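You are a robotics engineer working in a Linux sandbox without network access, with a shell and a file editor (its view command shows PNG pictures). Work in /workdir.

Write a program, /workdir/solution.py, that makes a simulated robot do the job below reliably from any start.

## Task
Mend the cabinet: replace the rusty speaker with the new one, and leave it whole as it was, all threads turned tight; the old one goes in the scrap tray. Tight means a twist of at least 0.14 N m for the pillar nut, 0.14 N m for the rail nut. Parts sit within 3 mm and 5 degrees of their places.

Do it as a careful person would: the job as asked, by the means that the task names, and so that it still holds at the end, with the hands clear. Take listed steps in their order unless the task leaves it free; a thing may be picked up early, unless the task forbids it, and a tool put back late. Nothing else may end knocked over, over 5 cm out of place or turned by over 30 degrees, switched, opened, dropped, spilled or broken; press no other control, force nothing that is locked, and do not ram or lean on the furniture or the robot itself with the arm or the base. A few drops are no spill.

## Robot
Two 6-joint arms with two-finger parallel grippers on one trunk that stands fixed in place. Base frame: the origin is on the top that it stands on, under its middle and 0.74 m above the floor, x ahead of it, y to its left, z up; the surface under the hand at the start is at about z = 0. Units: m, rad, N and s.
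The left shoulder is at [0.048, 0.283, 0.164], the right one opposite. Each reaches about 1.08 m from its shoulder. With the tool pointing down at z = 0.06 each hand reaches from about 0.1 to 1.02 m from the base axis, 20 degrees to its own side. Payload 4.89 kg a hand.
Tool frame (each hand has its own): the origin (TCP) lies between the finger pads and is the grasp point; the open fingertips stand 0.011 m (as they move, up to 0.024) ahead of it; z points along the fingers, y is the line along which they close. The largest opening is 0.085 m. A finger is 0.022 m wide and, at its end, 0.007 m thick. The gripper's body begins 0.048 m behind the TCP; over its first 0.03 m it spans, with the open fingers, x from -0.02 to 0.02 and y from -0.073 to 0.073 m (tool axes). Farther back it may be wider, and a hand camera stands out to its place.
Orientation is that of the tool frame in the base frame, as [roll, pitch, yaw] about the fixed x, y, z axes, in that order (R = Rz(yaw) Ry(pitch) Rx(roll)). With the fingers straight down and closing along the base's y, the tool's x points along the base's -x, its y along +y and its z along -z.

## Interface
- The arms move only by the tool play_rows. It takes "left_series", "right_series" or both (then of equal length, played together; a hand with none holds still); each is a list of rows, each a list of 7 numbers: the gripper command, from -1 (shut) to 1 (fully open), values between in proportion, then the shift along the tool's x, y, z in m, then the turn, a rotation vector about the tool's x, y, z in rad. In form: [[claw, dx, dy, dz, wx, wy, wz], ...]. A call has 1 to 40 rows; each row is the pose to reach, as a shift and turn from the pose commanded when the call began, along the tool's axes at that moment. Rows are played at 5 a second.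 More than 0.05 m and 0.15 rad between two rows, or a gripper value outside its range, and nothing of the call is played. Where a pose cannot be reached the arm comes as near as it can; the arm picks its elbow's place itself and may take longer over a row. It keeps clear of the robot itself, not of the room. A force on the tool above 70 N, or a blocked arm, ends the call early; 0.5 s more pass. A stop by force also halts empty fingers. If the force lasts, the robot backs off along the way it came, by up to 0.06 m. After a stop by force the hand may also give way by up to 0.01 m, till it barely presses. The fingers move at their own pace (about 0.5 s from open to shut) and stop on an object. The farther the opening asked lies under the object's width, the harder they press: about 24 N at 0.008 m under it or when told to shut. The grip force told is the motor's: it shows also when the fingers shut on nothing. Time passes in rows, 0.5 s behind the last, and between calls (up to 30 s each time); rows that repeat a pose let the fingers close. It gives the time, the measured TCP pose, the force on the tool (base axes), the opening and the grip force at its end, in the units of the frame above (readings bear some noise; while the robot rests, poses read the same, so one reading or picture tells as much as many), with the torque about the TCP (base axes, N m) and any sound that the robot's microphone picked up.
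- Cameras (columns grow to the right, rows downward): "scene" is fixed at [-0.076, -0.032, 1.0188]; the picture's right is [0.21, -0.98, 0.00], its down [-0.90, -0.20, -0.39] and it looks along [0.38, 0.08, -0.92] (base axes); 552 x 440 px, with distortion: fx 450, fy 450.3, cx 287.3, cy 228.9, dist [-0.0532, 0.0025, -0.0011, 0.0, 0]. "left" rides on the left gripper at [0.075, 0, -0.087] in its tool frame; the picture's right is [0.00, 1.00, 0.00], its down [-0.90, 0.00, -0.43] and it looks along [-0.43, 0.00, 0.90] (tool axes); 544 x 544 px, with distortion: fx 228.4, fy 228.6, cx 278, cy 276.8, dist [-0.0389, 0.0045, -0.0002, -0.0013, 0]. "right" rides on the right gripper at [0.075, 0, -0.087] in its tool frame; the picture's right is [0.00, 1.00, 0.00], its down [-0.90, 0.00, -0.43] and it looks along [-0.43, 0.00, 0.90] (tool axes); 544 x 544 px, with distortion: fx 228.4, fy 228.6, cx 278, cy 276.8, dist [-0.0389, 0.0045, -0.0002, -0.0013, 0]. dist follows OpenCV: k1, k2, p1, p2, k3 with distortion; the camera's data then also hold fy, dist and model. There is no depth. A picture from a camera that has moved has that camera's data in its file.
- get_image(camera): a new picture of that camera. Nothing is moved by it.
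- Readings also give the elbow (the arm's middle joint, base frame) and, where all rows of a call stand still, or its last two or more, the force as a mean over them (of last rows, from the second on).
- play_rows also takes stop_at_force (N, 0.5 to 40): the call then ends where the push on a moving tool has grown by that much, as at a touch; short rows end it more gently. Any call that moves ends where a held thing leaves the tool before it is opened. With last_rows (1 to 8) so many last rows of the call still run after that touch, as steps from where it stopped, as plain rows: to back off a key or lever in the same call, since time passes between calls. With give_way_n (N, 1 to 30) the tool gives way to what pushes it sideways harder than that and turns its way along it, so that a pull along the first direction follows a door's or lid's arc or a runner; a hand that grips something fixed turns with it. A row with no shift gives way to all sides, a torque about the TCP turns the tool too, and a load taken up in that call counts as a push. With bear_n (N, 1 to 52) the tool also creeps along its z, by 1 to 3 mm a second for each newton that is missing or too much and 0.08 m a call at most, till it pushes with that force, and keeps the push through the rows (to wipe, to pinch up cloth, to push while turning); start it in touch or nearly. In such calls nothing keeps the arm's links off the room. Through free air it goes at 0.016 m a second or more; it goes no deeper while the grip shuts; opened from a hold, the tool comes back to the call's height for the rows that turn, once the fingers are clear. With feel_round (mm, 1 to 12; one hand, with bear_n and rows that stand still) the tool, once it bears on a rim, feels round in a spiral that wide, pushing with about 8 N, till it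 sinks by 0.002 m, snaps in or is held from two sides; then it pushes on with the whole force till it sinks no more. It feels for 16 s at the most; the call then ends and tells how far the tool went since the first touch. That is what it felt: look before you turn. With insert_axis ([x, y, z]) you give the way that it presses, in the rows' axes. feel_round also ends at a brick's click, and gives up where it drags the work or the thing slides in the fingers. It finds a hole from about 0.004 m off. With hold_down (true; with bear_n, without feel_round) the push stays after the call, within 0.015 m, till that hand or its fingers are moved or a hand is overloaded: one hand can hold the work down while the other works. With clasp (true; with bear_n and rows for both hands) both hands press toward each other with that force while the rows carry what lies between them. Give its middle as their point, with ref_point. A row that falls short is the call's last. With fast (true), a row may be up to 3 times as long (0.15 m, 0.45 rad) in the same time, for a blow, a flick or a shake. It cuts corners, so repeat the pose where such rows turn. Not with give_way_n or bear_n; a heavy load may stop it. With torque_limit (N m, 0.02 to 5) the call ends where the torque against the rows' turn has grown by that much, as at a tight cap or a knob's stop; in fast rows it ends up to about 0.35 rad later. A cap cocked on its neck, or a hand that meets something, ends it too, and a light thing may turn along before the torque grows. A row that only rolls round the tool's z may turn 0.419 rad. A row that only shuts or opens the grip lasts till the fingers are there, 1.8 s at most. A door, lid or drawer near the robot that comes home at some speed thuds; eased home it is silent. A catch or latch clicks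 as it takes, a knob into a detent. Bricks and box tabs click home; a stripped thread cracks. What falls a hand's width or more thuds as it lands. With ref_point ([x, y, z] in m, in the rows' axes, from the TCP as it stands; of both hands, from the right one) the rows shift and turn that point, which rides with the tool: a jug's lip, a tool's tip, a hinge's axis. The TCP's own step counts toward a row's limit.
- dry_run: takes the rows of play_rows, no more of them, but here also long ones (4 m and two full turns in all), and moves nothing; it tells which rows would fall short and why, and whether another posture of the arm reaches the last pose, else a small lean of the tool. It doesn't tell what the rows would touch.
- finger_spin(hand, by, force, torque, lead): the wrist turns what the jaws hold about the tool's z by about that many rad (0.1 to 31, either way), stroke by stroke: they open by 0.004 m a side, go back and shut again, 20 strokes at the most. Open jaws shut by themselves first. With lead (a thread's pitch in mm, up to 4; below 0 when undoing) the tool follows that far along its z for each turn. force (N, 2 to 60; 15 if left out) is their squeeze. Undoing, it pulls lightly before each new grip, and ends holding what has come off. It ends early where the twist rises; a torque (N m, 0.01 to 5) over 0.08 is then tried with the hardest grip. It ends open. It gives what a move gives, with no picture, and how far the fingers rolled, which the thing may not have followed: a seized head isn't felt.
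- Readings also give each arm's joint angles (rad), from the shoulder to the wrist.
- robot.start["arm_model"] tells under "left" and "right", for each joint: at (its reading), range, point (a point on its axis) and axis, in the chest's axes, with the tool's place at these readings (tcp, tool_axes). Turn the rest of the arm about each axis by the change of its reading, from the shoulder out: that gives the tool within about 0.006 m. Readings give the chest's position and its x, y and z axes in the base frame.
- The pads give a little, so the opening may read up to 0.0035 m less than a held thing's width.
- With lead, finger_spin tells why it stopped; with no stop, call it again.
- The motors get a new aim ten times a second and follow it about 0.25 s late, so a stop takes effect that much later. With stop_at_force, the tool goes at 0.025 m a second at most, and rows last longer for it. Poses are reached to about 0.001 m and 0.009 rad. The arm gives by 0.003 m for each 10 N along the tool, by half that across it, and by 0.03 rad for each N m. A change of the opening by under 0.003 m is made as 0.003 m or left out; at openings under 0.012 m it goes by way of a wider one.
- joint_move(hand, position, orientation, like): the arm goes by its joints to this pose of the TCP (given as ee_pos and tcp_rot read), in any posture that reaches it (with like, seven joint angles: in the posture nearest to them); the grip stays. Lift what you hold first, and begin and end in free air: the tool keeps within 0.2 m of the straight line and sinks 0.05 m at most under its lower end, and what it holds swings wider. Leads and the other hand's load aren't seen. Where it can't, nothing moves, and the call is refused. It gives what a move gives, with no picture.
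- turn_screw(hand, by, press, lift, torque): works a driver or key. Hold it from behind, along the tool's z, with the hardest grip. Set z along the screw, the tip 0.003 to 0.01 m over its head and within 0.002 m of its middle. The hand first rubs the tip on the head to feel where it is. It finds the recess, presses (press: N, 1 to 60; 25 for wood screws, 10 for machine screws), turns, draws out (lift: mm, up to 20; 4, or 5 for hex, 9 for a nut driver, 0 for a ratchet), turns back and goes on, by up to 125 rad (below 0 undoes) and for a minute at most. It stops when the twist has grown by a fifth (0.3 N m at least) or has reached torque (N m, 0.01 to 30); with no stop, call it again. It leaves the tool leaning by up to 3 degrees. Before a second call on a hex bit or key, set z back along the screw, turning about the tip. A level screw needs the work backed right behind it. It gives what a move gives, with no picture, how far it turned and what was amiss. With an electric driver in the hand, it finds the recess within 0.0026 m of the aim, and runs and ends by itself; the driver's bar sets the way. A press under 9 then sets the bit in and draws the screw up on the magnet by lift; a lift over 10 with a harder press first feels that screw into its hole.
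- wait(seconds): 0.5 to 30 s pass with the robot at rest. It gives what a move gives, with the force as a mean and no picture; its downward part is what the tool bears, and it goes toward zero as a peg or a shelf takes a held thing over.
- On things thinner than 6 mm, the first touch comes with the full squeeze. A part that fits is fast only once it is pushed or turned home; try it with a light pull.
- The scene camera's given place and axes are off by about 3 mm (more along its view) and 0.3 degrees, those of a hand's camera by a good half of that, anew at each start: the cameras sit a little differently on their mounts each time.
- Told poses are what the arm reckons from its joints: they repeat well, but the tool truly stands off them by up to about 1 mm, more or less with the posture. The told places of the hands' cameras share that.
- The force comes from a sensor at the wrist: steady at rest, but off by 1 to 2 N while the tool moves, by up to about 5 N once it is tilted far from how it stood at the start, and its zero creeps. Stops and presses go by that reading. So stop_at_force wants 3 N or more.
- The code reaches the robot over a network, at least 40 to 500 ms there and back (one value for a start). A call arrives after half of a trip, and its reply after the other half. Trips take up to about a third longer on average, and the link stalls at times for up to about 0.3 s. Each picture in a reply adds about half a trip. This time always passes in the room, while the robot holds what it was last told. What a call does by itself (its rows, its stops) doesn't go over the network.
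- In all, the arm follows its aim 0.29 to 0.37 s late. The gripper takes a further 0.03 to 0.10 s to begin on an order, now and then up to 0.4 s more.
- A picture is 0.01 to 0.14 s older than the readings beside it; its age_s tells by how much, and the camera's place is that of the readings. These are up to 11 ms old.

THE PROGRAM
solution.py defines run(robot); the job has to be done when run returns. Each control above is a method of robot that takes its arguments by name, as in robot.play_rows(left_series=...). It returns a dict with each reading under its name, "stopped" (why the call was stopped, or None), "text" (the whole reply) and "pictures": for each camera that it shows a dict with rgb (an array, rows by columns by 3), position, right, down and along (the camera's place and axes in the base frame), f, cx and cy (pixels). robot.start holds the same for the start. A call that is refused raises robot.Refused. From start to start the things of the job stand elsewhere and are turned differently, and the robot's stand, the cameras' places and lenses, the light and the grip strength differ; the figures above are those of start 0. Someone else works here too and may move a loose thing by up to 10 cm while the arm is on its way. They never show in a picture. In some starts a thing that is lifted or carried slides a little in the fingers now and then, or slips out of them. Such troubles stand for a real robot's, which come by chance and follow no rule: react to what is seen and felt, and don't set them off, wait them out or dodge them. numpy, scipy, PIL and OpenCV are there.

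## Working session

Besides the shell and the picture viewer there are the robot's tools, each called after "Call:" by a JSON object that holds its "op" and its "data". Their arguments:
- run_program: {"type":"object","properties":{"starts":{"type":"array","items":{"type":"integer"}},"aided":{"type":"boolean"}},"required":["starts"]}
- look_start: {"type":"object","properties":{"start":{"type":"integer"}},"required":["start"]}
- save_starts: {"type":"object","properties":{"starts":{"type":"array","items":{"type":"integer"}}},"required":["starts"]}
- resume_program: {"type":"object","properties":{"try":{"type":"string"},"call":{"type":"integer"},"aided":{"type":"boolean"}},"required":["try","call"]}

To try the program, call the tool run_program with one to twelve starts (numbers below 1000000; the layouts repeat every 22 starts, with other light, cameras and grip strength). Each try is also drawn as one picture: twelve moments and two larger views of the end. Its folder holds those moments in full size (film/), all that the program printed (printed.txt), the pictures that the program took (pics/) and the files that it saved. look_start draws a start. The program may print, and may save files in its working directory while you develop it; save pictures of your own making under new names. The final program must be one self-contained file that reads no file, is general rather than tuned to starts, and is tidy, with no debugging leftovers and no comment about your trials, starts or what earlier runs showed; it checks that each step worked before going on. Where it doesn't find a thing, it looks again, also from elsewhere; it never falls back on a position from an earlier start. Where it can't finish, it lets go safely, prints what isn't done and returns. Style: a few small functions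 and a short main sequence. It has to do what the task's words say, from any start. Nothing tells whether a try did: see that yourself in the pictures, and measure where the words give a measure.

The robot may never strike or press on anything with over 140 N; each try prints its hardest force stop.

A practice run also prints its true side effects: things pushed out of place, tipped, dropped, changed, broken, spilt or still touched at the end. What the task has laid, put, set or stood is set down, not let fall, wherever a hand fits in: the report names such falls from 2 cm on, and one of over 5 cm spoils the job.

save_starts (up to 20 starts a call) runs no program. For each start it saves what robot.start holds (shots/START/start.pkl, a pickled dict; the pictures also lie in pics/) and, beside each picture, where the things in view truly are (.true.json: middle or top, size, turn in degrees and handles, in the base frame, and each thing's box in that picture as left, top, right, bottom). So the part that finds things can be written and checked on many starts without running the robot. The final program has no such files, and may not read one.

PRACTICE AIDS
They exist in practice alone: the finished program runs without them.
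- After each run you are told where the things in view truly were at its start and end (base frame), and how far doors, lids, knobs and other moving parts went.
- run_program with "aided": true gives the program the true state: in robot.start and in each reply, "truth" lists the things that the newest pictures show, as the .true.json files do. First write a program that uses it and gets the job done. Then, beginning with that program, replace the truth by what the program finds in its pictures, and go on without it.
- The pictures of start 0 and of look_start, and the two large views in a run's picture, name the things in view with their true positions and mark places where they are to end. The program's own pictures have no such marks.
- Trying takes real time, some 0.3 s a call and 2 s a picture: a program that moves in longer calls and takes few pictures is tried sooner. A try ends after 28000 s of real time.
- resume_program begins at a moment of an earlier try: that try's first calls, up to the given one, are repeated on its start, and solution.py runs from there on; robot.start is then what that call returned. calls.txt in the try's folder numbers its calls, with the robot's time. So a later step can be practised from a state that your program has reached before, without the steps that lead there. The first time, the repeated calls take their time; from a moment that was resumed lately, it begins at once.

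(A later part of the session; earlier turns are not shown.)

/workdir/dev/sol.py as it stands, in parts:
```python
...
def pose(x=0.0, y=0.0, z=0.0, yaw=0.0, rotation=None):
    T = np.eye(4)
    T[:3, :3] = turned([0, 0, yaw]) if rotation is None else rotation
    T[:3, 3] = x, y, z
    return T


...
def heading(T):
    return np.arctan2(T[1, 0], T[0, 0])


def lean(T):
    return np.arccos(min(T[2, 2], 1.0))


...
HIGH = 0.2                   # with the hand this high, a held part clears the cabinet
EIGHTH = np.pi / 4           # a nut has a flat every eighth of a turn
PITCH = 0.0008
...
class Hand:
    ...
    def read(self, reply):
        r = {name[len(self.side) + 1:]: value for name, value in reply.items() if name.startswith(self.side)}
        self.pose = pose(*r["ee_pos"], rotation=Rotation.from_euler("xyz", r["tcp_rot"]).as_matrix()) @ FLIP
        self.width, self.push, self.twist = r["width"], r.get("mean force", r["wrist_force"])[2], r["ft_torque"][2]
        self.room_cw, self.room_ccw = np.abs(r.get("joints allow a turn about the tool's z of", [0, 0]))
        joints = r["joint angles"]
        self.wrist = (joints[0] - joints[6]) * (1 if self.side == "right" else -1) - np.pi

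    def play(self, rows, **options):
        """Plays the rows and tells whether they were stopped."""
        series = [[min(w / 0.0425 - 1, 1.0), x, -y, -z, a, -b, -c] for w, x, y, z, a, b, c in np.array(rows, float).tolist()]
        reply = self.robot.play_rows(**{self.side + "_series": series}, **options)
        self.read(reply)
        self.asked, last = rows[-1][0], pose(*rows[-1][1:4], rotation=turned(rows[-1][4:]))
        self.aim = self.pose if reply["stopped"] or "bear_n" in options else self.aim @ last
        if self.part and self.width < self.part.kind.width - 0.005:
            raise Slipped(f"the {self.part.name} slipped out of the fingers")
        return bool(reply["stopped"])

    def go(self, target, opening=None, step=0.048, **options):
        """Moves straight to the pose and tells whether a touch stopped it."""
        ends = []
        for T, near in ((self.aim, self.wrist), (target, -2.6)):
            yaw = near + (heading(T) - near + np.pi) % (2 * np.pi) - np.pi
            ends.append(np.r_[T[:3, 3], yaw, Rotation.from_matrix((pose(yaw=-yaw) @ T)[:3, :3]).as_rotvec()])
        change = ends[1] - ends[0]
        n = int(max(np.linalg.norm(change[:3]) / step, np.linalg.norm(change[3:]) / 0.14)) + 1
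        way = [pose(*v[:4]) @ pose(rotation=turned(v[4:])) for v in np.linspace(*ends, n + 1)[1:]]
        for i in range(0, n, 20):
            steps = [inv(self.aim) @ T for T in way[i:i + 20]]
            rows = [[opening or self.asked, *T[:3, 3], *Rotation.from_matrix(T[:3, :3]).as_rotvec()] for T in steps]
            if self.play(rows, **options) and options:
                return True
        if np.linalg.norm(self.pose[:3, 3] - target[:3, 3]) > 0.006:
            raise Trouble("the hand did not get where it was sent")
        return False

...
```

```bash
cd /workdir && sed -n 380,740p dev/sol.py; cat dev/dbg.py
```

```text
                return True
        if np.linalg.norm(self.pose[:3, 3] - target[:3, 3]) > 0.006:
            raise Trouble("the hand did not get where it was sent")
        return False

    def touch(self, target):
        return self.go(target, step=0.003, stop_at_force=4)

    def rise(self, z=HIGH):
        if self.aim[2, 3] < z - 0.003:
            self.go(at_height(self.aim, z))

    def travel(self, target, opening=None):
        """Goes up, across and down to the pose."""
        self.rise()
        above = at_height(target, max(HIGH, target[2, 3]))
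        if opening or np.abs(above - self.aim).max() > 0.003:
            self.go(above, opening)
        if target[2, 3] < HIGH - 0.003:
            self.go(target)

    def grip(self, opening):
        self.play(row(opening) * 2)

    def roll(self, by, **options):
        return self.play(rolls(self.asked, 0, by), **options)

    def look(self):
        """Takes a picture, and from it brings the poses of the hand and of what it holds up to date."""
        view = View(self.robot.get_image(camera=self.side)["pictures"][self.side], self.mount, self.width)
        self.aim = view.hand
        if self.part:
            self.part.held = in_hand(view, self.part)
        return view

    def hold(self, part):
        """Shuts on the part under the hand."""
        self.grip(part.kind.squeeze)
        if abs(self.width - part.kind.width) > 0.004:
            self.grip(part.kind.opening)
            raise Slipped(f"the fingers missed the {part.name}")
        self.part, part.held = part, inv(part.kind.grasp)

    def release(self):
        opening, self.part = self.part.kind.opening, None
        self.grip(opening)

    def lift(self):
        """Draws the held part up gently, off whatever it stood on."""
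        if self.go(pose(z=0.025) @ self.aim, step=0.005, stop_at_force=15):
            raise Trouble(f"the {self.part.name} doesn't come free")

    def carrying(self, T):
        """The hand's pose that puts the held part at T."""
        return T @ inv(self.part.held)


# ---------------------------------------------------------------- threads

def on_thread(hand, kind, slack):
    """Whether the thread holds the gripped nut against a light pull. slack is the reading with no load."""
    hand.play(row(kind.squeeze, 0.002) * 3)
    return hand.push - slack < -2.2


def unscrew(hand, kind):
    """Turns the nut under the open hand off its stud and ends holding it."""
    hand.play(row(kind.opening) * 3)
    slack, z = hand.push, 0.0
    for _ in range(12):
        back, on = 0.05 - hand.room_cw, hand.room_ccw - 0.05
        hand.play(row(kind.opening, z) + rolls(kind.opening, 0, back, z) + row(kind.opening, z, back)
                  + row(kind.squeeze, z, back) + rolls(kind.squeeze, back, on, z) + row(kind.squeeze, z + PITCH + 0.002, on) * 3)
        if hand.push - slack > -2.2:
            return
        z = -0.002
    hand.grip(kind.opening)
    raise Trouble("a nut doesn't come off")


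def run_down(hand, kind):
    """Turns the nut under the open hand down its thread until it meets its seat."""
    turn = 0.0
    for _ in range(12):
        back = np.floor(hand.room_ccw / EIGHTH) * EIGHTH
        hand.play(row(kind.opening) + rolls(kind.opening, 0, back) + row(kind.opening, 0, back)
                  + row(kind.squeeze, 0, back) + row(kind.squeeze, -0.0007, back) * 2)
        start = hand.wrist
        stopped = hand.roll(0.05 - hand.room_cw, torque_limit=0.15)
        turn += start - hand.wrist
        if stopped and turn > 34:
            return
    hand.grip(kind.opening)
    raise Trouble("a nut doesn't reach its seat")


def tighten(hand, kind):
    """Turns the gripped, seated nut on in small steps until the twist is well over what is asked."""
    twists = []
    while len(twists) < 8 and sum(twist > 0.2 for twist in twists) < 2:
        if hand.room_cw < 0.15:
            hand.grip(kind.opening)
            hand.roll(2 * EIGHTH)
            hand.grip(kind.squeeze)
        hand.play(row(kind.squeeze, 0, -0.1) * 3)
        twists.append(hand.twist)
    hand.grip(kind.opening)
    if max(twists) < 0.16:
        raise Trouble("a nut doesn't get tight")


# ---------------------------------------------------------------- the job

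class Job:
    def __init__(self, robot):
        self.hand, self.other_hand = Hand(robot, "right"), Hand(robot, "left")
        corners = (1, 1), (1, -1), (-1, -1), (-1, 1)
        self.rail_nuts = [Part("rail nut", RAIL_NUT, pose(0.129 * x, 0, 0.096), 0.1075) for x in (1, -1)]
        self.pillar_nuts = [Part("pillar nut", PILLAR_NUT, pose(0.042 * x, 0.042 * y, 0.019), 0.0307) for x, y in corners]
        self.rail = Part("rail", RAIL, pose(z=0.084), 0.1075)
        self.old = Part("rusty speaker", SPEAKER, pose(z=0.016), 0.0307)
        self.new = Part("new speaker", SPEAKER, pose(z=0.016), 0.0307)
        self.rim = self.cabinet = self.tray = self.rim_to_cabinet = None
        self.spots = {}

    def search(self, name, kind, near=None, others=(), first=()):
        """Yields the poses at which a thing shows, looking from one place after another."""
        for lookout in [*first, *LOOKOUTS]:
            self.hand.travel(lookout)
            below = pose(*lookout[:2, 3], 0, -1.6)
            T = find(self.hand.look(), kind, below if near is None else near, 0.4 if near is None else 0.25, others)
            if T is not None:
                yield T
        raise Trouble(f"the {name} isn't found")

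    def survey(self):
        """Clears the left arm away, finds the things and measures the camera's mount on the pillar nuts."""
        hand = self.hand
        for way in (pose(0.4, 0.15, 0.55, -np.pi), pose(0.15, 0.1, 0.66, -3.85), pose(-0.02, 0.14, 0.68, -4.55)):
            self.other_hand.go(way)
        hand.rise(0.36)
        for rim in self.search("cabinet", CABINET):
            views = [hand.look()]
            hand.travel(at_height(rim, HIGH))
            for by in (1.5, -3.0, 1.5):
                hand.roll(by)
                views.append(hand.look())
            measured = calibrate(views, np.array([placed(rim @ nut.home, PILLAR_NUT.top) for nut in self.pillar_nuts]))
            if measured:
                break
        hand.mount, tops = measured
        along = tops[0] + tops[1] - tops[2] - tops[3]
        self.cabinet = pose(*tops.mean(0)[:2], 0, np.arctan2(along[1], along[0]))
        self.rim = fit(views[-1].set_mount(hand.mount), RIM, self.cabinet)[0]
        self.rim_to_cabinet = inv(self.rim) @ self.cabinet
        self.choose_spots()

    def choose_spots(self):
        """Picks bare places on the mat for the nuts and the rail."""
        self.hand.travel(pose(0.34, -0.33, 0.32, -1.8))
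        view, nuts = self.hand.look(), self.rail_nuts + self.pillar_nuts
        self.spots = dict(zip(nuts, [spot for spot in NUT_SPOTS if bare(view, spot, RAIL_NUT)]))
        self.spots.update(zip([self.rail], [spot for spot in RAIL_SPOTS if bare(view, spot, RAIL)]))
        if len(self.spots) <= len(nuts):
            raise Trouble("there is no room for the parts")

    def find_cabinet(self):
        """Measures the cabinet's pose from right above it, where its rim always looks the same."""
        elsewhere = self.search("cabinet", CABINET, self.rim, first=[at_height(self.rim, HIGH)])
        while True:
            self.hand.travel(at_height(self.rim, HIGH))
            view = self.hand.look()
            rim, agree = fit(view, RIM, self.rim)
            if agree > 0.5 and np.linalg.norm(rim[:2, 3] - self.rim[:2, 3]) < 0.006:
                self.rim, self.cabinet = rim, rim @ self.rim_to_cabinet
                return view
            self.rim = next(elsewhere)

    def take_out(self, part):
        """Takes a part off its studs in the cabinet."""
        hand, kind = self.hand, part.kind
        view = self.find_cabinet()
        if part is self.old:
            self.note_terminal(view)
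        T = self.cabinet @ part.home
        hand.travel(pose(z=0.03) @ T @ kind.grasp, kind.opening)
        T = refine(hand.look(), kind, T) if kind in NUTS else T
        if T is None or hand.go(T @ kind.grasp, step=0.005, stop_at_force=8):
            raise Trouble(f"the {part.name} isn't in its place")
        if kind in NUTS:
            unscrew(hand, kind)
        hand.hold(part)
        hand.lift()
        if kind in NUTS:
            hand.roll(heading(T) - hand.wrist)

    def note_terminal(self, view):
        """The new speaker's terminal has to point where the old one's does."""
        yaw = terminal_yaw(view, self.cabinet @ self.old.home)
        if yaw is None:
            self.hand.travel(self.cabinet @ pose(z=HIGH, yaw=np.pi))
            yaw = terminal_yaw(self.hand.look(), self.cabinet @ self.old.home)
        if yaw is None:
            raise Trouble("the old speaker's terminal doesn't show")
        quarters = np.round((yaw - heading(self.cabinet)) / (np.pi / 2))
        self.old.home = self.new.home = pose(*self.old.home[:3, 3], quarters * np.pi / 2)

    def pick_up(self, part):
        """Finds a part on the bench and takes it."""
        hand, kind = self.hand, part.kind
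        others = [placed(nut.at, nut.kind.top) for nut in self.rail_nuts + self.pillar_nuts if nut is not part and nut.at is not None]
        first = [] if part.at is None else [at_height(part.at, 0.24)]
        for T in self.search(part.name, kind, part.at, others if kind in NUTS else (), first):
            hand.travel(at_height(T @ kind.grasp, 0.11), kind.opening)
            T = find(hand.look(), kind, T, 0.012)
            if T is not None:
                hand.go(pose(z=0.02) @ T @ kind.grasp)
                if not hand.go(T @ kind.grasp, step=0.005, stop_at_force=8):
                    break
        part.at = T
        hand.hold(part)
        if kind in NUTS:
            self.hand.part = None
            view = hand.look()
            seen = refine(view, kind, T)
            hand.part, part.held = part, part.held if seen is None else inv(view.hand) @ seen
        hand.lift()

    def set_down(self, part, T):
        """Lowers the held part until it stands at T, lets go and looks whether it does stand there."""
        hand = self.hand
        hand.look()
        hand.go(hand.carrying(pose(z=0.012) @ T))
        for _ in range(3):
            if hand.touch(hand.carrying(pose(z=-0.008) @ T)) and (hand.pose @ part.held)[2, 3] < T[2, 3] + 0.003:
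                break
        hand.release()
        hand.rise(0.12)
        part.at = T

    def park(self, part):
        self.hand.travel(at_height(self.hand.carrying(self.spots[part]), HIGH))
        self.set_down(part, self.spots[part])

    def scrap(self, part):
        """Sets the held speaker down in the tray."""
        hand = self.hand
        for tray in self.search("scrap tray", TRAY):
            hand.travel(hand.carrying(pose(z=0.05) @ tray))
            tray = refine(hand.look(), TRAY, tray)
            if tray is not None:
                return self.set_down(part, pose(z=0.004) @ tray)

    def line_up(self, part, T):
        """Moves the held part to T, correcting by sight until its holes stand true."""
        hand, ends = self.hand, part.kind.outline[:, :3] * [1, 1, 0]
        for _ in range(4):
            hand.go(hand.carrying(T))
            if np.abs(placed(hand.look().hand @ part.held, ends) - placed(T, ends))[:, :2].max() < 0.0004:
                return

    def put_over_studs(self, part):
        """Lowers the held part over its studs, feeling round for them if need be. Tells whether it went down."""
        hand = self.hand
        self.find_cabinet()
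        T = self.cabinet @ part.home
        self.line_up(part, at_height(T, part.stud_top + 0.008))
        hand.touch(hand.carrying(at_height(T, part.stud_top - 0.005)))
        if (hand.pose @ part.held)[2, 3] > part.stud_top - 0.0035:
            hand.play(row(hand.asked) * 2, bear_n=6, feel_round=3)
        tilt = lean(part.held)
        sunk = (hand.look().hand @ part.held)[2, 3] < part.stud_top - 0.0035
        if not sunk or abs(lean(part.held) - tilt) > 0.02:
            return False
        rest = T[2, 3] + (6 * PITCH if part.kind in NUTS else 0)
        if hand.push < 3:
            hand.touch(pose(z=rest - 0.004 - (hand.aim @ part.held)[2, 3]) @ hand.aim)
        return abs((hand.pose @ part.held)[2, 3] - rest) < 0.0025

    def put_in(self, part):
        """Puts the held part into its place; a nut is started on its thread."""
        hand, kind = self.hand, part.kind
        hand.play(row(hand.asked) * 3)
        slack = hand.push
        for _ in range(4):
            if self.put_over_studs(part):
                if kind not in NUTS:
                    return
                hand.play(rolls(kind.squeeze, 0, -2 * EIGHTH, -0.0005))
                if on_thread(hand, kind, slack):
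                    hand.play(row(kind.squeeze, -0.002))
                    return
            hand.lift()
        raise Trouble(f"the {part.name} doesn't go onto its studs")

    def fasten(self, part):
        """Lets go of a part in its place, checks that it sits there, and turns a nut down tight."""
        hand, kind, T = self.hand, part.kind, self.cabinet @ part.home
        hand.release()
        part.at = None
        if kind in NUTS:
            top = bore(hand.look(), placed(T, kind.top + [0, 0, 5.75 * PITCH]))
            if top is not None:
                hand.go(pose(*top[:2], top[2] - kind.top[2], heading(hand.aim)) @ kind.grasp)
            run_down(hand, kind)
            tighten(hand, kind)
            hand.rise(hand.aim[2, 3] + 0.03)
            hand.roll(heading(T) - hand.wrist)
        else:
            hand.rise(hand.aim[2, 3] + 0.04)
            seen, agree = fit(hand.look(), kind.edges, T, level=False)
            if agree < 0.45 or np.linalg.norm(seen[:3, 3] - T[:3, 3]) > 0.005 or lean(seen) > 0.04:
                raise Trouble(f"the {part.name} doesn't sit in its place")

    def move(self, part, take, deliver):
        """Takes a part and delivers it, picking it up again wherever it falls."""
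        for _ in range(4):
            try:
                take(part)
                return deliver(part)
            except Slipped as trouble:
                print(trouble)
                self.hand.part, take = None, self.pick_up
                part.at = pose(*self.hand.pose[:2, 3], 0, -1.8)
                self.hand.grip(part.kind.opening)
        raise Trouble(f"the {part.name} keeps slipping")

    def remove(self, part):
        self.move(part, self.take_out, self.scrap if part is self.old else self.park)

    def install(self, part):
        self.move(part, self.pick_up, self.put_in)
        self.fasten(part)

    def finish(self):
        """Sets down whatever is still held and takes the hand clear."""
        part = self.hand.part
        if part:
            self.spots.setdefault(part, part.at if part.at is not None else RAIL_SPOTS[0])
            self.park(part)
        self.hand.rise(0.3)


def run(robot):
    job = Job(robot)
    steps = [(job.remove, part) for part in [*job.rail_nuts, job.rail, *job.pillar_nuts, job.old]]
    steps += [(job.install, part) for part in [job.new, *job.pillar_nuts, job.rail, *job.rail_nuts]]
    try:
        job.survey()
        while steps:
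            action, part = steps[0]
            action(part)
            steps.pop(0)
        print("The speaker is replaced and all nuts are tight.")
    except (Trouble, robot.Refused) as trouble:
        print(f"Stopped: {trouble}. Not done:", ", ".join(f"{action.__name__} {part.name}" for action, part in steps))
    try:
        job.finish()
    except (Trouble, robot.Refused) as trouble:
        print(f"The hand could not be cleared: {trouble}.")


import sys as _sys
_LOG = open('log.txt', 'w')
def log(*a):
    _LOG.write(' '.join(str(np.round(x, 4).tolist()).replace(' ', '') if isinstance(x, (np.ndarray, float)) else str(x) for x in a) + '\n'); _LOG.flush()
def mm(T):
    return '(%.1f %.1f %.1f | %.2f %.2f %.2f)' % (*T[:3, 3] * 1e3, *np.degrees(Rotation.from_matrix(T[:3, :3]).as_euler('xyz')))
def _who():
    f, names = _sys._getframe(2), []
    while f and f.f_code.co_name != 'run':
        names.append(f.f_code.co_name); f = f.f_back
    return '.'.join(n for n in names[::-1][-3:] if not n.startswith('_'))
class _Spy:
    def __init__(s, robot): s.r, s.start, s.n, s.truth, s.seen, s.Refused = robot, robot.start, 0, None, {}, robot.Refused
    def __getattr__(s, name):
        def call(**kw):
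            r = getattr(s.r, name)(**kw); s.n += 1
            if name == 'get_image':
                s.truth = r.get('truth'); out = []
                for t in s.truth or []:
                    if 'centre' in t and t['name'] != 'leaflet':
                        k = (t['name'], tuple(t['centre']), t['yaw'], t['tilt'])
                        if k not in s.seen: s.seen[k] = 1; out.append('%s %s y%d t%d' % (t['name'][:8], (np.array(t['centre']) * 1e3).round().astype(int).tolist(), t['yaw'], t['tilt']))
                log(s.n, _who(), 'LOOK', '; '.join(out).replace(', ', ','))
            elif 'right_ee_pos' in r:
                g = lambda k: r['right_' + k]
                extra = [l for l in r['text'].split('\n') if not l.startswith(('left', 'right', 'chest', 't:', 'head', 'stopped')) and l.strip()]
                log(s.n, _who(), 't%.0f' % r['t'], np.array(g('ee_pos')) * 1e3, 'q%.2f' % (g('joint angles')[0] - g('joint angles')[6] - np.pi), 'F', np.round(r.get('right_mean force', g('wrist_force')), 1), 'T', np.array(g('ft_torque')),
                    'w%.1f' % (g('width') * 1e3), 'g%.0f' % g('gripper_force'), {k: v for k, v in kw.items() if 'series' not in k} or '', (r['stopped'] or '').replace('stopped in row ','STOP').replace(' (right hand)','')[:48], [e[-60:] for e in extra] or '')
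            return r
        return call
def _trace(name):
    f = globals()[name]
    def _g(*a, **k):
        r = f(*a, **k); show = lambda x: mm(x) if isinstance(x, np.ndarray) and x.shape == (4, 4) else (np.round(x * 1e3, 2).tolist() if isinstance(x, np.ndarray) else (round(float(x), 2) if isinstance(x, float) else x))
        log('    =', name, *([show(x) for x in r] if isinstance(r, tuple) else [show(r)])); return r
    globals()[name] = _g
for _n in ('fit', 'bore', 'in_hand', 'calibrate', 'bare', 'find'):
    if _n in globals(): _trace(_n)
_run = run
def print(*a):
    log('PRINT', *a); _sys.stdout.write(' '.join(map(str, a)) + '\n')
def run(robot):
    _run(_Spy(robot))
```

```bash
cd /workdir && tail -n 32 runs/008_start26/log.txt | cut -c1-260; cat runs/008_start26/calls.txt | tail -n 12 | cut -c1-200
```

```text
41 travel.go.play t106 [213.1,-25.4,200.0] q-1.59 F [-0.4,0.5,0.0] T [-0.06,-0.04,0.0] w31.6 g0   
42 take_out.find_cabinet.look LOOK rail nut [299,-259,9] y-35 t0
    = fit (213.6 -26.5 -0.0 | -0.00 -0.00 -91.27) 0.84
43 travel.go.play t108 [216.1,103.2,199.7] q-1.59 F [0.2,-0.1,-0.2] T [0.01,0.02,0.0] w31.6 g0   
44 travel.go.play t108 [216.2,102.9,155.2] q-1.59 F [-0.7,0.2,0.3] T [-0.04,-0.09,0.0] w31.6 g0   
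45 move.take_out.look LOOK 
    = bore [216.92, 102.34, 113.0]
46 take_out.go.play t111 [216.8,101.7,124.4] q-1.59 F [0.2,-0.2,-0.1] T [0.01,0.03,0.0] w31.6 g0 {'stop_at_force': 8}  
47 take_out.unscrew.play t112 [216.9,101.6,124.4] q-1.59 F [0.2,-0.1,0.2] T [0.0,0.01,0.0] w31.6 g0   
48 take_out.unscrew.play t119 [216.3,101.7,125.4] q0.81 F [-3.0,0.0,-4.4] T [-0.02,0.07,-0.02] w24.1 g41   
49 take_out.unscrew.play t128 [216.1,101.9,126.4] q0.75 F [-3.3,0.5,-4.5] T [-0.21,0.01,0.0] w22.1 g36   
50 take_out.unscrew.play t136 [216.6,102.3,127.1] q0.87 F [-0.3,1.3,-4.8] T [-0.06,-0.09,0.0] w24.1 g38   
51 take_out.unscrew.play t145 [216.3,101.9,127.6] q0.83 F [-3.5,-0.4,-3.8] T [-0.05,-0.01,-0.02] w22.1 g35   
52 take_out.unscrew.play t153 [216.4,102.4,128.9] q0.78 F [0.6,0.8,-5.1] T [0.04,0.01,-0.01] w24.1 g38   
53 take_out.unscrew.play t162 [216.5,102.4,129.7] q0.90 F [0.2,1.0,-5.2] T [0.01,-0.03,-0.01] w22.4 g35   
54 take_out.unscrew.play t170 [216.7,102.4,131.8] q0.85 F [-0.2,0.5,-0.1] T [-0.09,0.02,-0.01] w24.1 g38   
55 hold.grip.play t171 [216.7,102.4,131.8] q0.85 F [-0.1,0.5,-0.2] T [-0.07,-0.01,-0.01] w24.1 g38   
56 lift.go.play t176 [216.5,102.3,143.8] q-1.94 F [-0.3,0.0,-0.2] T [-0.01,-0.04,-0.01] w24.1 g38 {'stop_at_force': 15}  
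57 lift.go.play t181 [217.4,102.4,154.9] q-4.73 F [-0.3,0.2,0.1] T [-0.05,-0.04,-0.01] w24.1 g38 {'stop_at_force': 15}  
58 lift.go.play t182 [217.7,101.6,156.3] q-5.17 F [-0.4,0.4,0.1] T [-0.07,-0.04,-0.01] w24.1 g39 {'stop_at_force': 15}  
59 take_out.roll.play t185 [217.6,101.6,155.8] q-1.60 F [-0.6,0.5,-0.5] T [-0.09,-0.08,0.0] w24.1 g38   
60 rise.go.play t186 [217.5,101.4,199.3] q-1.59 F [-0.7,0.0,-0.7] T [0.0,-0.1,-0.01] w24.1 g38   
61 travel.go.play t188 [401.6,-271.1,197.6] q-1.55 F [-0.5,0.8,-0.4] T [-0.12,-0.06,0.01] w24.1 g38   
PRINT Stopped: the hand did not get where it was sent. Not done: remove rail nut, remove rail, remove pillar nut, remove pillar nut, remove pillar nut, remove pillar nut, remove rusty speaker, install new speaker, install pillar nut, install pillar nut, instal
62 park.set_down.look LOOK pillar n [172,16,50] y-91 t0; pillar n [256,14,50] y-91 t0; rail nut [401,-271,177] y-23 t0
    = bore [402.14, -271.16, 185.74]
    = in_hand (0.0 0.0 -28.9 | 0.00 0.00 0.00)
63 set_down.go.play t190 [299.2,-304.6,41.4] q-1.80 F [-0.6,0.5,0.0] T [-0.07,-0.08,0.0] w24.1 g39   
64 touch.go.play t192 [299.9,-304.7,29.1] q-1.79 F [-0.6,0.6,0.3] T [-0.08,-0.09,0.01] w24.1 g38 {'stop_at_force': 4} STOP7: the force on the tool changed by as much  
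65 release.grip.play t193 [299.9,-304.7,29.0] q-1.79 F [-0.5,0.6,0.1] T [-0.1,-0.09,0.01] w31.6 g0   
66 rise.go.play t194 [299.3,-305.4,120.4] q-1.80 F [0.0,0.3,0.0] T [-0.04,0.01,-0.02] w31.6 g0   
67 rise.go.play t196 [299.1,-305.2,299.7] q-1.79 F [-0.3,0.4,0.0] T [-0.07,-0.05,-0.02] w31.6 g0   
56 176.0 s play_rows
57 180.7 s play_rows
58 182.2 s play_rows
59 184.7 s play_rows
60 185.6 s play_rows
61 188.1 s play_rows
62 188.2 s get_image
63 189.7 s play_rows
64 191.6 s play_rows
65 192.9 s play_rows
66 194.0 s play_rows
67 195.5 s play_rows
```

```bash
cd /workdir && python3 - <<'E'
s=open('dev/sol.py').read()
s=s.replace('''def lean(T):''','''def nearest(angle, to):
    return to + (angle - to + np.pi) % (2 * np.pi) - np.pi


def lean(T):''')
s=s.replace('''        self.aim = self.pose if reply["stopped"] or "bear_n" in options else self.aim @ last
''','''        self.aim = self.aim @ last
        if reply["stopped"] or "bear_n" in options or np.abs(self.aim - self.pose).max() > 0.03:
            self.aim = self.pose
''')
s=s.replace('''        ends = []
        for T, near in ((self.aim, self.wrist), (target, -2.6)):
            yaw = near + (heading(T) - near + np.pi) % (2 * np.pi) - np.pi
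            ends.append(np.r_[T[:3, 3], yaw, Rotation.from_matrix((pose(yaw=-yaw) @ T)[:3, :3]).as_rotvec()])
''','''        yaws = [nearest(heading(T), self.wrist) for T in (self.aim, target)]
        if abs(yaws[1] - yaws[0]) > 0.3:
            yaws[1] = nearest(yaws[1], WRIST_MIDDLE)
        ends = [np.r_[T[:3, 3], yaw, Rotation.from_matrix((pose(yaw=-yaw) @ T)[:3, :3]).as_rotvec()]
                for T, yaw in zip((self.aim, target), yaws)]
''')
s=s.replace('''EIGHTH = np.pi / 4 ''','''WRIST_MIDDLE = -2.6          # the heading round which the wrist has half a turn either way
EIGHTH = np.pi / 4 ''')
open('dev/sol.py','w').write(s)
E
cat dev/sol.py dev/dbg.py > solution.py; python3 -c "import solution" ; rm -f log.txt
```

```text
(no output)
```

Call:
{"op": "run_program", "data": {"starts": [26,28,30,34], "aided": true}}

```text
start 26: the program ran to its end; ended at 1241 s after 581 calls; force stops 0; side effects: none; picture: runs/009_start26/film.png
truly, at the start (base frame, m): practice cabinet middle [0.227, -0.027, 0.054], turned -91.0 degrees; new speaker middle [0.05, 0.222, 0.026], turned -77.0 degrees; back rail middle [0.214, -0.027, 0.09], turned -91.0 degrees; pillar nut middle [0.173, 0.016, 0.05], turned -91.0 degrees; pillar nut middle [0.257, 0.014, 0.05], turned -91.0 degrees; pillar nut middle [0.171, -0.068, 0.05], turned -91.0 degrees; pillar nut middle [0.255, -0.069, 0.05], turned -91.0 degrees; rail nut middle [0.216, 0.102, 0.104], turned -91.0 degrees; rail nut middle [0.211, -0.156, 0.104], turned -91.0 degrees; rusty speaker middle [0.214, -0.027, 0.042], turned -91.0 degrees; scrap tray top [0.243, 0.25, 0.004], turned -90.0 degrees; leaflet middle [0.468, 0.008, 0.133], turned -91.0 degrees; scrap tray middle [0.243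, 0.25, 0.014], turned -90.0 degrees
truly, at the end (base frame, m): practice cabinet middle [0.224, -0.029, 0.054], turned -91.0 degrees; new speaker middle [0.212, -0.028, 0.042], turned -92.0 degrees; back rail middle [0.211, -0.028, 0.09], turned -91.0 degrees; pillar nut middle [0.171, 0.014, 0.05], turned -92.0 degrees; pillar nut middle [0.255, 0.012, 0.05], turned -93.0 degrees; pillar nut middle [0.169, -0.07, 0.05], turned -92.0 degrees; pillar nut middle [0.253, -0.071, 0.05], turned -41.0 degrees; rail nut middle [0.215, 0.1, 0.104], turned -76.0 degrees; rail nut middle [0.209, -0.158, 0.104], turned -71.0 degrees; rusty speaker middle [0.243, 0.253, 0.03], turned -90.0 degrees; scrap tray top [0.243, 0.25, 0.004], turned -90.0 degrees; scrap tray middle [0.243, 0.25, 0.014], turned -90.0 degrees; leaflet middle [0.468, 0.008, 0.133], turned -91.0 degrees
The speaker is replaced and all nuts are tight.

start 28: the program ran to its end; ended at 945 s after 369 calls; force stops 0; side effects: none; picture: runs/009_start28/film.png
truly, at the start (base frame, m): practice cabinet middle [0.226, -0.001, 0.054], turned -88.0 degrees; new speaker middle [0.024, 0.232, 0.026], turned -77.0 degrees; back rail middle [0.214, -0.001, 0.09], turned -88.0 degrees; pillar nut middle [0.17, 0.039, 0.05], turned -88.0 degrees; pillar nut middle [0.254, 0.042, 0.05], turned -88.0 degrees; pillar nut middle [0.174, -0.045, 0.05], turned -88.0 degrees; pillar nut middle [0.258, -0.042, 0.05], turned -88.0 degrees; rail nut middle [0.208, 0.127, 0.104], turned -88.0 degrees; rail nut middle [0.219, -0.13, 0.104], turned -88.0 degrees; rusty speaker middle [0.214, -0.001, 0.042], turned -88.0 degrees; scrap tray top [0.243, 0.25, 0.004], turned -90.0 degrees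; leaflet middle [0.496, -0.061, 0.133], turned -82.0 degrees; scrap tray middle [0.243, 0.25, 0.014], turned -90.0 degrees
truly, at the end (base frame, m): practice cabinet middle [0.226, 0.0, 0.054], turned -88.0 degrees; new speaker middle [0.213, -0.001, 0.042], turned -88.0 degrees; back rail middle [0.48, -0.475, 0.006], turned -46.0 degrees; pillar nut middle [0.169, 0.039, 0.05], turned -64.0 degrees; pillar nut middle [0.3, -0.486, 0.031], turned -58.0 degrees; pillar nut middle [0.173, -0.045, 0.05], turned -80.0 degrees; pillar nut middle [0.257, -0.041, 0.05], turned -62.0 degrees; rail nut middle [0.302, -0.305, 0.009], turned -37.0 degrees; rail nut middle [0.301, -0.262, 0.009], turned -20.0 degrees; rusty speaker middle [0.243, 0.25, 0.03], turned -90.0 degrees; scrap tray top [0.243, 0.25, 0.004], turned -90.0 degrees
Stopped: the hand did not get where it was sent. Not done: install pillar nut, install rail, install rail nut, install rail nut
The hand could not be cleared: the hand did not get where it was sent.

start 30: the program ran to its end; ended at 376 s after 136 calls; force stops 0; side effects: none; picture: runs/009_start30/film.png
truly, at the start (base frame, m): practice cabinet middle [0.192, -0.064, 0.054], turned -87.0 degrees; new speaker middle [0.06, 0.161, 0.026], turned -79.0 degrees; back rail middle [0.18, -0.065, 0.09], turned -87.0 degrees; pillar nut middle [0.136, -0.025, 0.05], turned -87.0 degrees; pillar nut middle [0.22, -0.021, 0.05], turned -87.0 degrees; pillar nut middle [0.14, -0.108, 0.05], turned -87.0 degrees; pillar nut middle [0.224, -0.105, 0.05], turned -87.0 degrees; rail nut middle [0.174, 0.064, 0.104], turned -87.0 degrees; rail nut middle [0.186, -0.193, 0.104], turned -87.0 degrees; rusty speaker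 middle [0.18, -0.065, 0.042], turned -87.0 degrees; scrap tray top [0.243, 0.25, 0.004], turned -90.0 degrees; leaflet middle [0.461, -0.054, 0.133], turned -89.0 degrees
truly, at the end (base frame, m): practice cabinet middle [0.192, -0.064, 0.054], turned -87.0 degrees; new speaker middle [0.06, 0.161, 0.026], turned -79.0 degrees; back rail middle [0.482, -0.476, 0.006], turned -45.0 degrees; pillar nut middle [0.135, -0.025, 0.05], turned -87.0 degrees; pillar nut middle [0.219, -0.021, 0.05], turned -87.0 degrees; pillar nut middle [0.139, -0.109, 0.055], turned -54.0 degrees; pillar nut middle [0.301, -0.35, 0.031], turned -36.0 degrees; rail nut middle [0.302, -0.305, 0.009], turned -49.0 degrees; rail nut middle [0.301, -0.258, 0.009], turned -22.0 degrees; rusty speaker middle [0.179, -0.065, 0.042], turned -87.0 degrees; scrap tray top [0.243, 0.25, 0.004], turned -90.0 degrees; leaflet middle [0.461, -0.054, 0.133], turned -89.0 degrees
the pillar nut slipped out of the fingers
Stopped: the pillar nut isn't found. Not done: remove pillar nut, remove pillar nut, remove pillar nut, remove rusty speaker, install new speaker, install pillar nut, install pillar nut, install pillar nut, install pillar nut, install rail, install rail nut, install rail nut

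start 34: the program ran to its end; ended at 928 s after 388 calls; force stops 0; side effects: none; picture: runs/009_start34/film.png
truly, at the start (base frame, m): practice cabinet middle [0.223, -0.008, 0.054], turned -87.0 degrees; new speaker middle [0.047, 0.23, 0.026], turned -86.0 degrees; back rail middle [0.21, -0.009, 0.09], turned -87.0 degrees; pillar nut middle [0.166, 0.031, 0.05], turned -87.0 degrees; pillar nut middle [0.25, 0.035, 0.05], turned -87.0 degrees; pillar nut middle [0.17, -0.053, 0.05], turned -87.0 degrees; pillar nut middle [0.254, -0.048, 0.05], turned -87.0 degrees; rail nut middle [0.203, 0.12, 0.104], turned -87.0 degrees; rail nut middle [0.217, -0.138, 0.104], turned -87.0 degrees; rusty speaker middle [0.21, -0.009, 0.042], turned -87.0 degrees; scrap tray top [0.243, 0.25, 0.004], turned -90.0 degrees; leaflet middle [0.53, 0.04, 0.133], turned -100.0 degrees; scrap tray middle [0.243, 0.25, 0.014], turned -90.0 degrees
truly, at the end (base frame, m): practice cabinet middle [0.221, -0.009, 0.054], turned -87.0 degrees; new speaker middle [0.209, -0.01, 0.042], turned -87.0 degrees; back rail middle [0.481, -0.476, 0.006], turned -45.0 degrees; pillar nut middle [0.164, 0.03, 0.05], turned -62.0 degrees; pillar nut middle [0.299, -0.486, 0.031], turned -37.0 degrees; pillar nut middle [0.169, -0.054, 0.05], turned -60.0 degrees; pillar nut middle [0.253, -0.049, 0.05], turned -85.0 degrees; rail nut middle [0.301, -0.305, 0.009], turned -57.0 degrees; rail nut middle [0.301, -0.26, 0.009], turned -14.0 degrees; rusty speaker middle [0.243, 0.25, 0.03], turned -90.0 degrees; scrap tray top [0.243, 0.25, 0.004], turned -90.0 degrees
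Stopped: the hand did not get where it was sent. Not done: install pillar nut, install rail, install rail nut, install rail nut
The hand could not be cleared: the hand did not get where it was sent.
```

```bash
cd /workdir; tail -n 30 runs/009_start28/log.txt | cut -c1-260; echo; tail -n 16 runs/009_start34/log.txt | cut -c1-260
```

```text
343 put_in.on_thread.play t866 [169.6,39.4,97.1] q-3.10 F [-2.4,0.8,-3.5] T [-0.02,0.05,0.05] w23.9 g30   
344 move.put_in.play t866 [169.6,39.5,97.1] q-3.11 F [-3.3,-0.5,1.7] T [-0.08,0.08,0.06] w23.9 g30   
345 release.grip.play t868 [170.6,39.4,97.2] q-3.10 F [-0.6,0.2,1.4] T [-0.07,0.05,0.03] w31.9 g0   
346 install.fasten.look LOOK practice [226,0,54] y-88 t0; pillar n [170,39,55] y-111 t0
    = bore [169.31, 40.05, 85.6]
347 fasten.go.play t869 [169.7,39.4,97.3] q-3.10 F [0.5,0.5,1.3] T [-0.09,0.09,0.02] w31.9 g0   
348 fasten.run_down.play t874 [170.0,39.9,97.1] q0.83 F [1.9,-1.3,2.1] T [-0.11,-0.04,0.04] w23.9 g32   
349 run_down.roll.play t878 [169.9,39.6,96.2] q-5.06 F [0.5,-0.1,1.0] T [0.02,-0.04,0.05] w23.9 g32 {'torque_limit': 0.15}  
350 fasten.run_down.play t883 [169.5,39.2,96.3] q0.44 F [1.0,-1.8,0.9] T [-0.15,-0.04,0.05] w23.9 g32   
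351 run_down.roll.play t887 [169.7,39.4,95.5] q-5.10 F [0.8,-4.0,1.9] T [-0.1,0.05,0.03] w23.9 g32 {'torque_limit': 0.15}  
352 fasten.run_down.play t892 [169.7,39.6,95.6] q0.40 F [1.1,-1.8,1.2] T [-0.18,0.0,0.02] w23.9 g32   
353 run_down.roll.play t896 [169.5,39.5,95.1] q-4.96 F [0.2,0.6,1.2] T [-0.08,0.02,0.05] w23.9 g32 {'torque_limit': 0.15}  
354 fasten.run_down.play t902 [169.5,39.3,95.6] q0.54 F [-0.6,-0.4,3.9] T [-0.15,-0.08,0.04] w23.9 g32   
355 run_down.roll.play t905 [169.4,39.5,94.9] q-4.99 F [-0.1,0.3,1.0] T [-0.04,0.02,0.02] w23.9 g32 {'torque_limit': 0.15}  
356 fasten.run_down.play t911 [169.3,39.4,94.6] q0.50 F [0.3,-0.5,4.0] T [-0.09,0.12,0.04] w23.9 g32   
357 run_down.roll.play t914 [169.6,39.4,93.9] q-5.04 F [0.4,-4.0,1.4] T [0.01,0.01,0.02] w23.9 g32 {'torque_limit': 0.15}  
358 fasten.run_down.play t920 [169.6,39.5,93.7] q0.46 F [1.1,-1.8,1.4] T [-0.16,0.01,0.05] w23.9 g32   
359 run_down.roll.play t924 [169.4,39.6,92.8] q-5.07 F [-0.1,0.8,1.0] T [-0.16,-0.02,0.05] w23.9 g31 {'torque_limit': 0.15}  
360 fasten.run_down.play t929 [169.3,39.5,92.8] q0.43 F [-0.1,-0.7,1.2] T [-0.12,-0.02,0.04] w23.9 g32   
361 run_down.roll.play t932 [169.2,39.5,92.4] q-3.34 F [0.2,0.2,1.2] T [-0.04,0.05,-0.27] w22.4 g28 {'torque_limit': 0.15} STOP11: the torque grew by the amount asked; the 
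362 fasten.tighten.play t933 [169.1,39.6,92.4] q-3.42 F [0.1,-0.1,1.3] T [0.02,0.05,0.25] w22.4 g28   
363 fasten.tighten.play t935 [169.1,39.6,92.4] q-3.51 F [-0.0,0.5,1.4] T [-0.1,0.05,0.31] w22.4 g28   
364 tighten.grip.play t936 [169.1,39.6,92.3] q-3.52 F [-0.2,0.5,1.2] T [-0.09,0.0,0.02] w32.3 g0   
365 rise.go.play t937 [168.9,39.0,122.6] q-3.52 F [-0.2,-0.4,0.8] T [0.03,-0.01,0.01] w32.3 g0   
366 fasten.roll.play t939 [168.9,38.9,122.5] q-1.53 F [-0.5,-0.3,1.0] T [0.04,-0.05,0.0] w32.3 g0   
367 rise.go.play t940 [169.0,39.3,200.1] q-1.53 F [0.3,-0.1,1.0] T [0.0,0.09,0.0] w32.3 g0   
368 travel.go.play t943 [306.1,-483.1,240.2] q-1.79 F [0.4,0.1,1.7] T [-0.04,0.09,0.02] w32.3 g0   
PRINT Stopped: the hand did not get where it was sent. Not done: install pillar nut, install rail, install rail nut, install rail nut
369 rise.go.play t945 [306.5,-483.4,300.2] q-1.79 F [-0.1,0.3,0.9] T [-0.06,0.0,0.0] w32.3 g0   
PRINT The hand could not be cleared: the hand did not get where it was sent.

375 fasten.tighten.play t908 [165.2,29.5,92.3] q-3.38 F [-0.1,0.4,0.1] T [0.01,-0.03,0.21] w22.3 g19   
376 fasten.tighten.play t910 [165.1,29.5,92.3] q-3.48 F [-0.1,-0.4,-0.1] T [-0.01,0.01,0.18] w22.8 g19   
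377 fasten.tighten.play t911 [165.0,29.4,92.3] q-3.58 F [-0.3,-0.3,0.0] T [-0.08,0.06,0.16] w23.3 g20   
378 fasten.tighten.play t912 [164.9,29.4,92.2] q-3.68 F [0.2,-0.5,-0.0] T [-0.02,0.05,0.15] w23.5 g21   
379 fasten.tighten.play t914 [165.1,29.2,92.2] q-3.78 F [-1.2,-2.7,0.6] T [-0.06,0.0,0.13] w24.0 g21   
380 fasten.tighten.play t915 [165.2,29.1,92.1] q-3.88 F [-1.2,-2.1,0.5] T [-0.1,0.07,0.1] w24.0 g22   
381 fasten.tighten.play t916 [165.5,28.9,91.9] q-3.98 F [-1.9,-3.5,0.7] T [-0.03,0.07,0.06] w23.5 g21   
382 fasten.tighten.play t918 [165.1,29.1,91.9] q-4.09 F [-2.2,-2.8,0.8] T [-0.09,0.06,0.01] w23.3 g20   
383 tighten.grip.play t919 [165.8,29.4,92.0] q-4.09 F [-0.4,-0.2,0.1] T [-0.06,0.01,0.0] w32.4 g0   
384 rise.go.play t920 [165.6,29.4,122.1] q-4.09 F [0.2,-0.1,-0.4] T [-0.01,0.04,-0.02] w32.4 g0   
385 fasten.roll.play t922 [165.6,29.5,122.2] q-1.51 F [-0.1,0.6,-0.3] T [-0.11,-0.03,-0.02] w32.4 g0   
386 rise.go.play t923 [165.0,28.9,199.8] q-1.51 F [0.0,-0.1,0.1] T [-0.01,0.0,-0.02] w32.4 g0   
387 travel.go.play t926 [311.8,-481.4,240.1] q-1.77 F [-0.3,0.1,-0.1] T [-0.03,-0.02,0.0] w32.4 g0   
PRINT Stopped: the hand did not get where it was sent. Not done: install pillar nut, install rail, install rail nut, install rail nut
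388 rise.go.play t928 [311.4,-481.3,300.3] q-1.78 F [0.1,0.3,-0.3] T [-0.07,0.02,-0.02] w32.4 g0   
PRINT The hand could not be cleared: the hand did not get where it was sent.
```

```bash
cd /workdir && grep -n -B28 -A12 "PRINT the pillar" runs/009_start30/log.txt | cut -c1-260; cat runs/009_start30/printed.txt
```

```text
145-100 park.set_down.look LOOK pillar n [300,-351,156] y-36 t0
146-    = bore [299.63, -350.46, 188.01]
147-    = in_hand (0.0 0.0 -74.1 | 0.00 0.00 0.00)
148-101 set_down.go.play t281 [299.4,-350.1,86.1] q-1.80 F [0.4,-0.2,-0.1] T [0.01,0.02,0.01] w24.0 g32   
149-102 touch.go.play t283 [300.8,-350.4,74.5] q-1.80 F [0.3,0.2,0.8] T [-0.04,0.01,0.01] w24.0 g32 {'stop_at_force': 4} STOP6: the force on the tool changed by as much  
150-103 release.grip.play t284 [300.8,-350.4,74.5] q-1.80 F [0.3,0.4,0.0] T [-0.05,0.0,0.01] w32.0 g0   
151-104 rise.go.play t285 [300.3,-350.1,119.9] q-1.80 F [0.1,0.6,-0.8] T [-0.09,-0.01,-0.02] w32.0 g0   
152-105 rise.go.play t286 [300.1,-350.0,200.2] q-1.80 F [0.7,0.2,-1.0] T [-0.03,0.07,-0.03] w32.0 g0   
153-106 travel.go.play t288 [175.5,-64.7,198.8] q-1.53 F [0.9,0.2,-0.7] T [-0.04,0.09,0.0] w32.0 g0   
154-107 take_out.find_cabinet.look LOOK pillar n [301,-350,31] y-36 t0
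155-    = fit (178.3 -64.7 -0.0 | 0.00 0.00 -87.83) 0.89
156-108 travel.go.play t289 [139.3,-108.5,200.3] q-1.53 F [0.8,0.3,0.2] T [-0.04,0.1,0.0] w32.0 g0   
157-109 travel.go.play t290 [139.0,-108.0,123.4] q-1.53 F [0.9,0.0,-0.2] T [0.0,0.09,0.01] w32.0 g0   
158-110 move.take_out.look LOOK 
159-    = bore [139.02, -108.67, 81.0]
160-111 take_out.go.play t293 [139.3,-108.7,92.5] q-1.53 F [0.2,0.2,0.3] T [-0.04,0.01,-0.01] w32.0 g0 {'stop_at_force': 8}  
161-112 take_out.unscrew.play t294 [139.3,-108.7,92.4] q-1.53 F [0.2,0.3,0.3] T [-0.07,-0.02,0.0] w32.0 g0   
162-113 take_out.unscrew.play t301 [139.2,-108.7,93.4] q0.68 F [0.9,1.1,-6.1] T [0.06,0.11,0.0] w24.0 g34   
163-114 take_out.unscrew.play t310 [139.7,-108.5,94.2] q0.64 F [1.2,1.8,-6.5] T [-0.09,0.23,0.01] w22.5 g29   
164-115 take_out.unscrew.play t318 [139.5,-108.5,94.7] q0.76 F [0.5,1.3,-6.3] T [0.07,0.0,0.01] w24.0 g32   
165-116 take_out.unscrew.play t326 [139.7,-108.7,95.8] q0.72 F [1.2,1.0,-6.1] T [0.01,0.07,0.0] w22.0 g29   
166-117 take_out.unscrew.play t335 [139.6,-108.9,96.5] q0.66 F [1.0,1.5,-6.2] T [0.01,0.06,0.02] w24.0 g32   
167-118 take_out.unscrew.play t344 [139.5,-108.8,97.2] q0.61 F [1.5,1.3,-6.4] T [-0.04,0.07,0.0] w22.0 g28   
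168-119 take_out.unscrew.play t352 [139.2,-108.9,100.2] q0.73 F [-0.6,-0.5,-1.4] T [-0.03,0.12,-0.01] w22.5 g27   
169-120 hold.grip.play t353 [139.2,-108.9,100.2] q0.73 F [0.4,0.1,-1.4] T [-0.04,0.11,-0.02] w22.5 g27   
170-121 lift.go.play t355 [139.2,-108.8,125.2] q0.73 F [0.7,0.4,-0.3] T [-0.07,0.07,0.0] w22.5 g27 {'stop_at_force': 15}  
171-122 take_out.roll.play t357 [139.2,-108.9,124.9] q-1.53 F [0.6,-0.1,-0.5] T [0.0,0.06,-0.01] w22.5 g28   
172-123 rise.go.play t358 [138.9,-109.0,200.3] q-1.53 F [0.4,-0.1,-0.4] T [0.0,0.03,-0.01] w13.5 g0  STOP2: the held thing left the tool; the command 
173:PRINT the pillar nut slipped out of the fingers
174-124 move.grip.play t359 [138.9,-109.0,200.3] q-1.53 F [0.4,-0.2,-0.4] T [-0.02,0.02,-0.01] w32.5 g0   
175-125 travel.go.play t360 [138.9,-109.3,240.0] q-1.80 F [1.3,-0.3,-0.3] T [0.03,0.15,-0.01] w32.5 g0   
176-126 pick_up.search.look LOOK pillar n [139,-109,55] y-54 t0
177-    = bore None
178-    = bore None
179-    = bore None
180-    = bore None
181-    = bore None
182-    = find None
183-127 travel.go.play t364 [279.7,-29.5,320.0] q-3.14 F [1.0,-0.1,0.0] T [0.01,0.09,-0.01] w32.5 g0   
184-128 pick_up.search.look LOOK 
185-    = bore None
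the pillar nut slipped out of the fingers
Stopped: the pillar nut isn't found. Not done: remove pillar nut, remove pillar nut, remove pillar nut, remove rusty speaker, install new speaker, install pillar nut, install pillar nut, install pillar nut, install pillar nut, install rail, install rail nut, install rail nut
```

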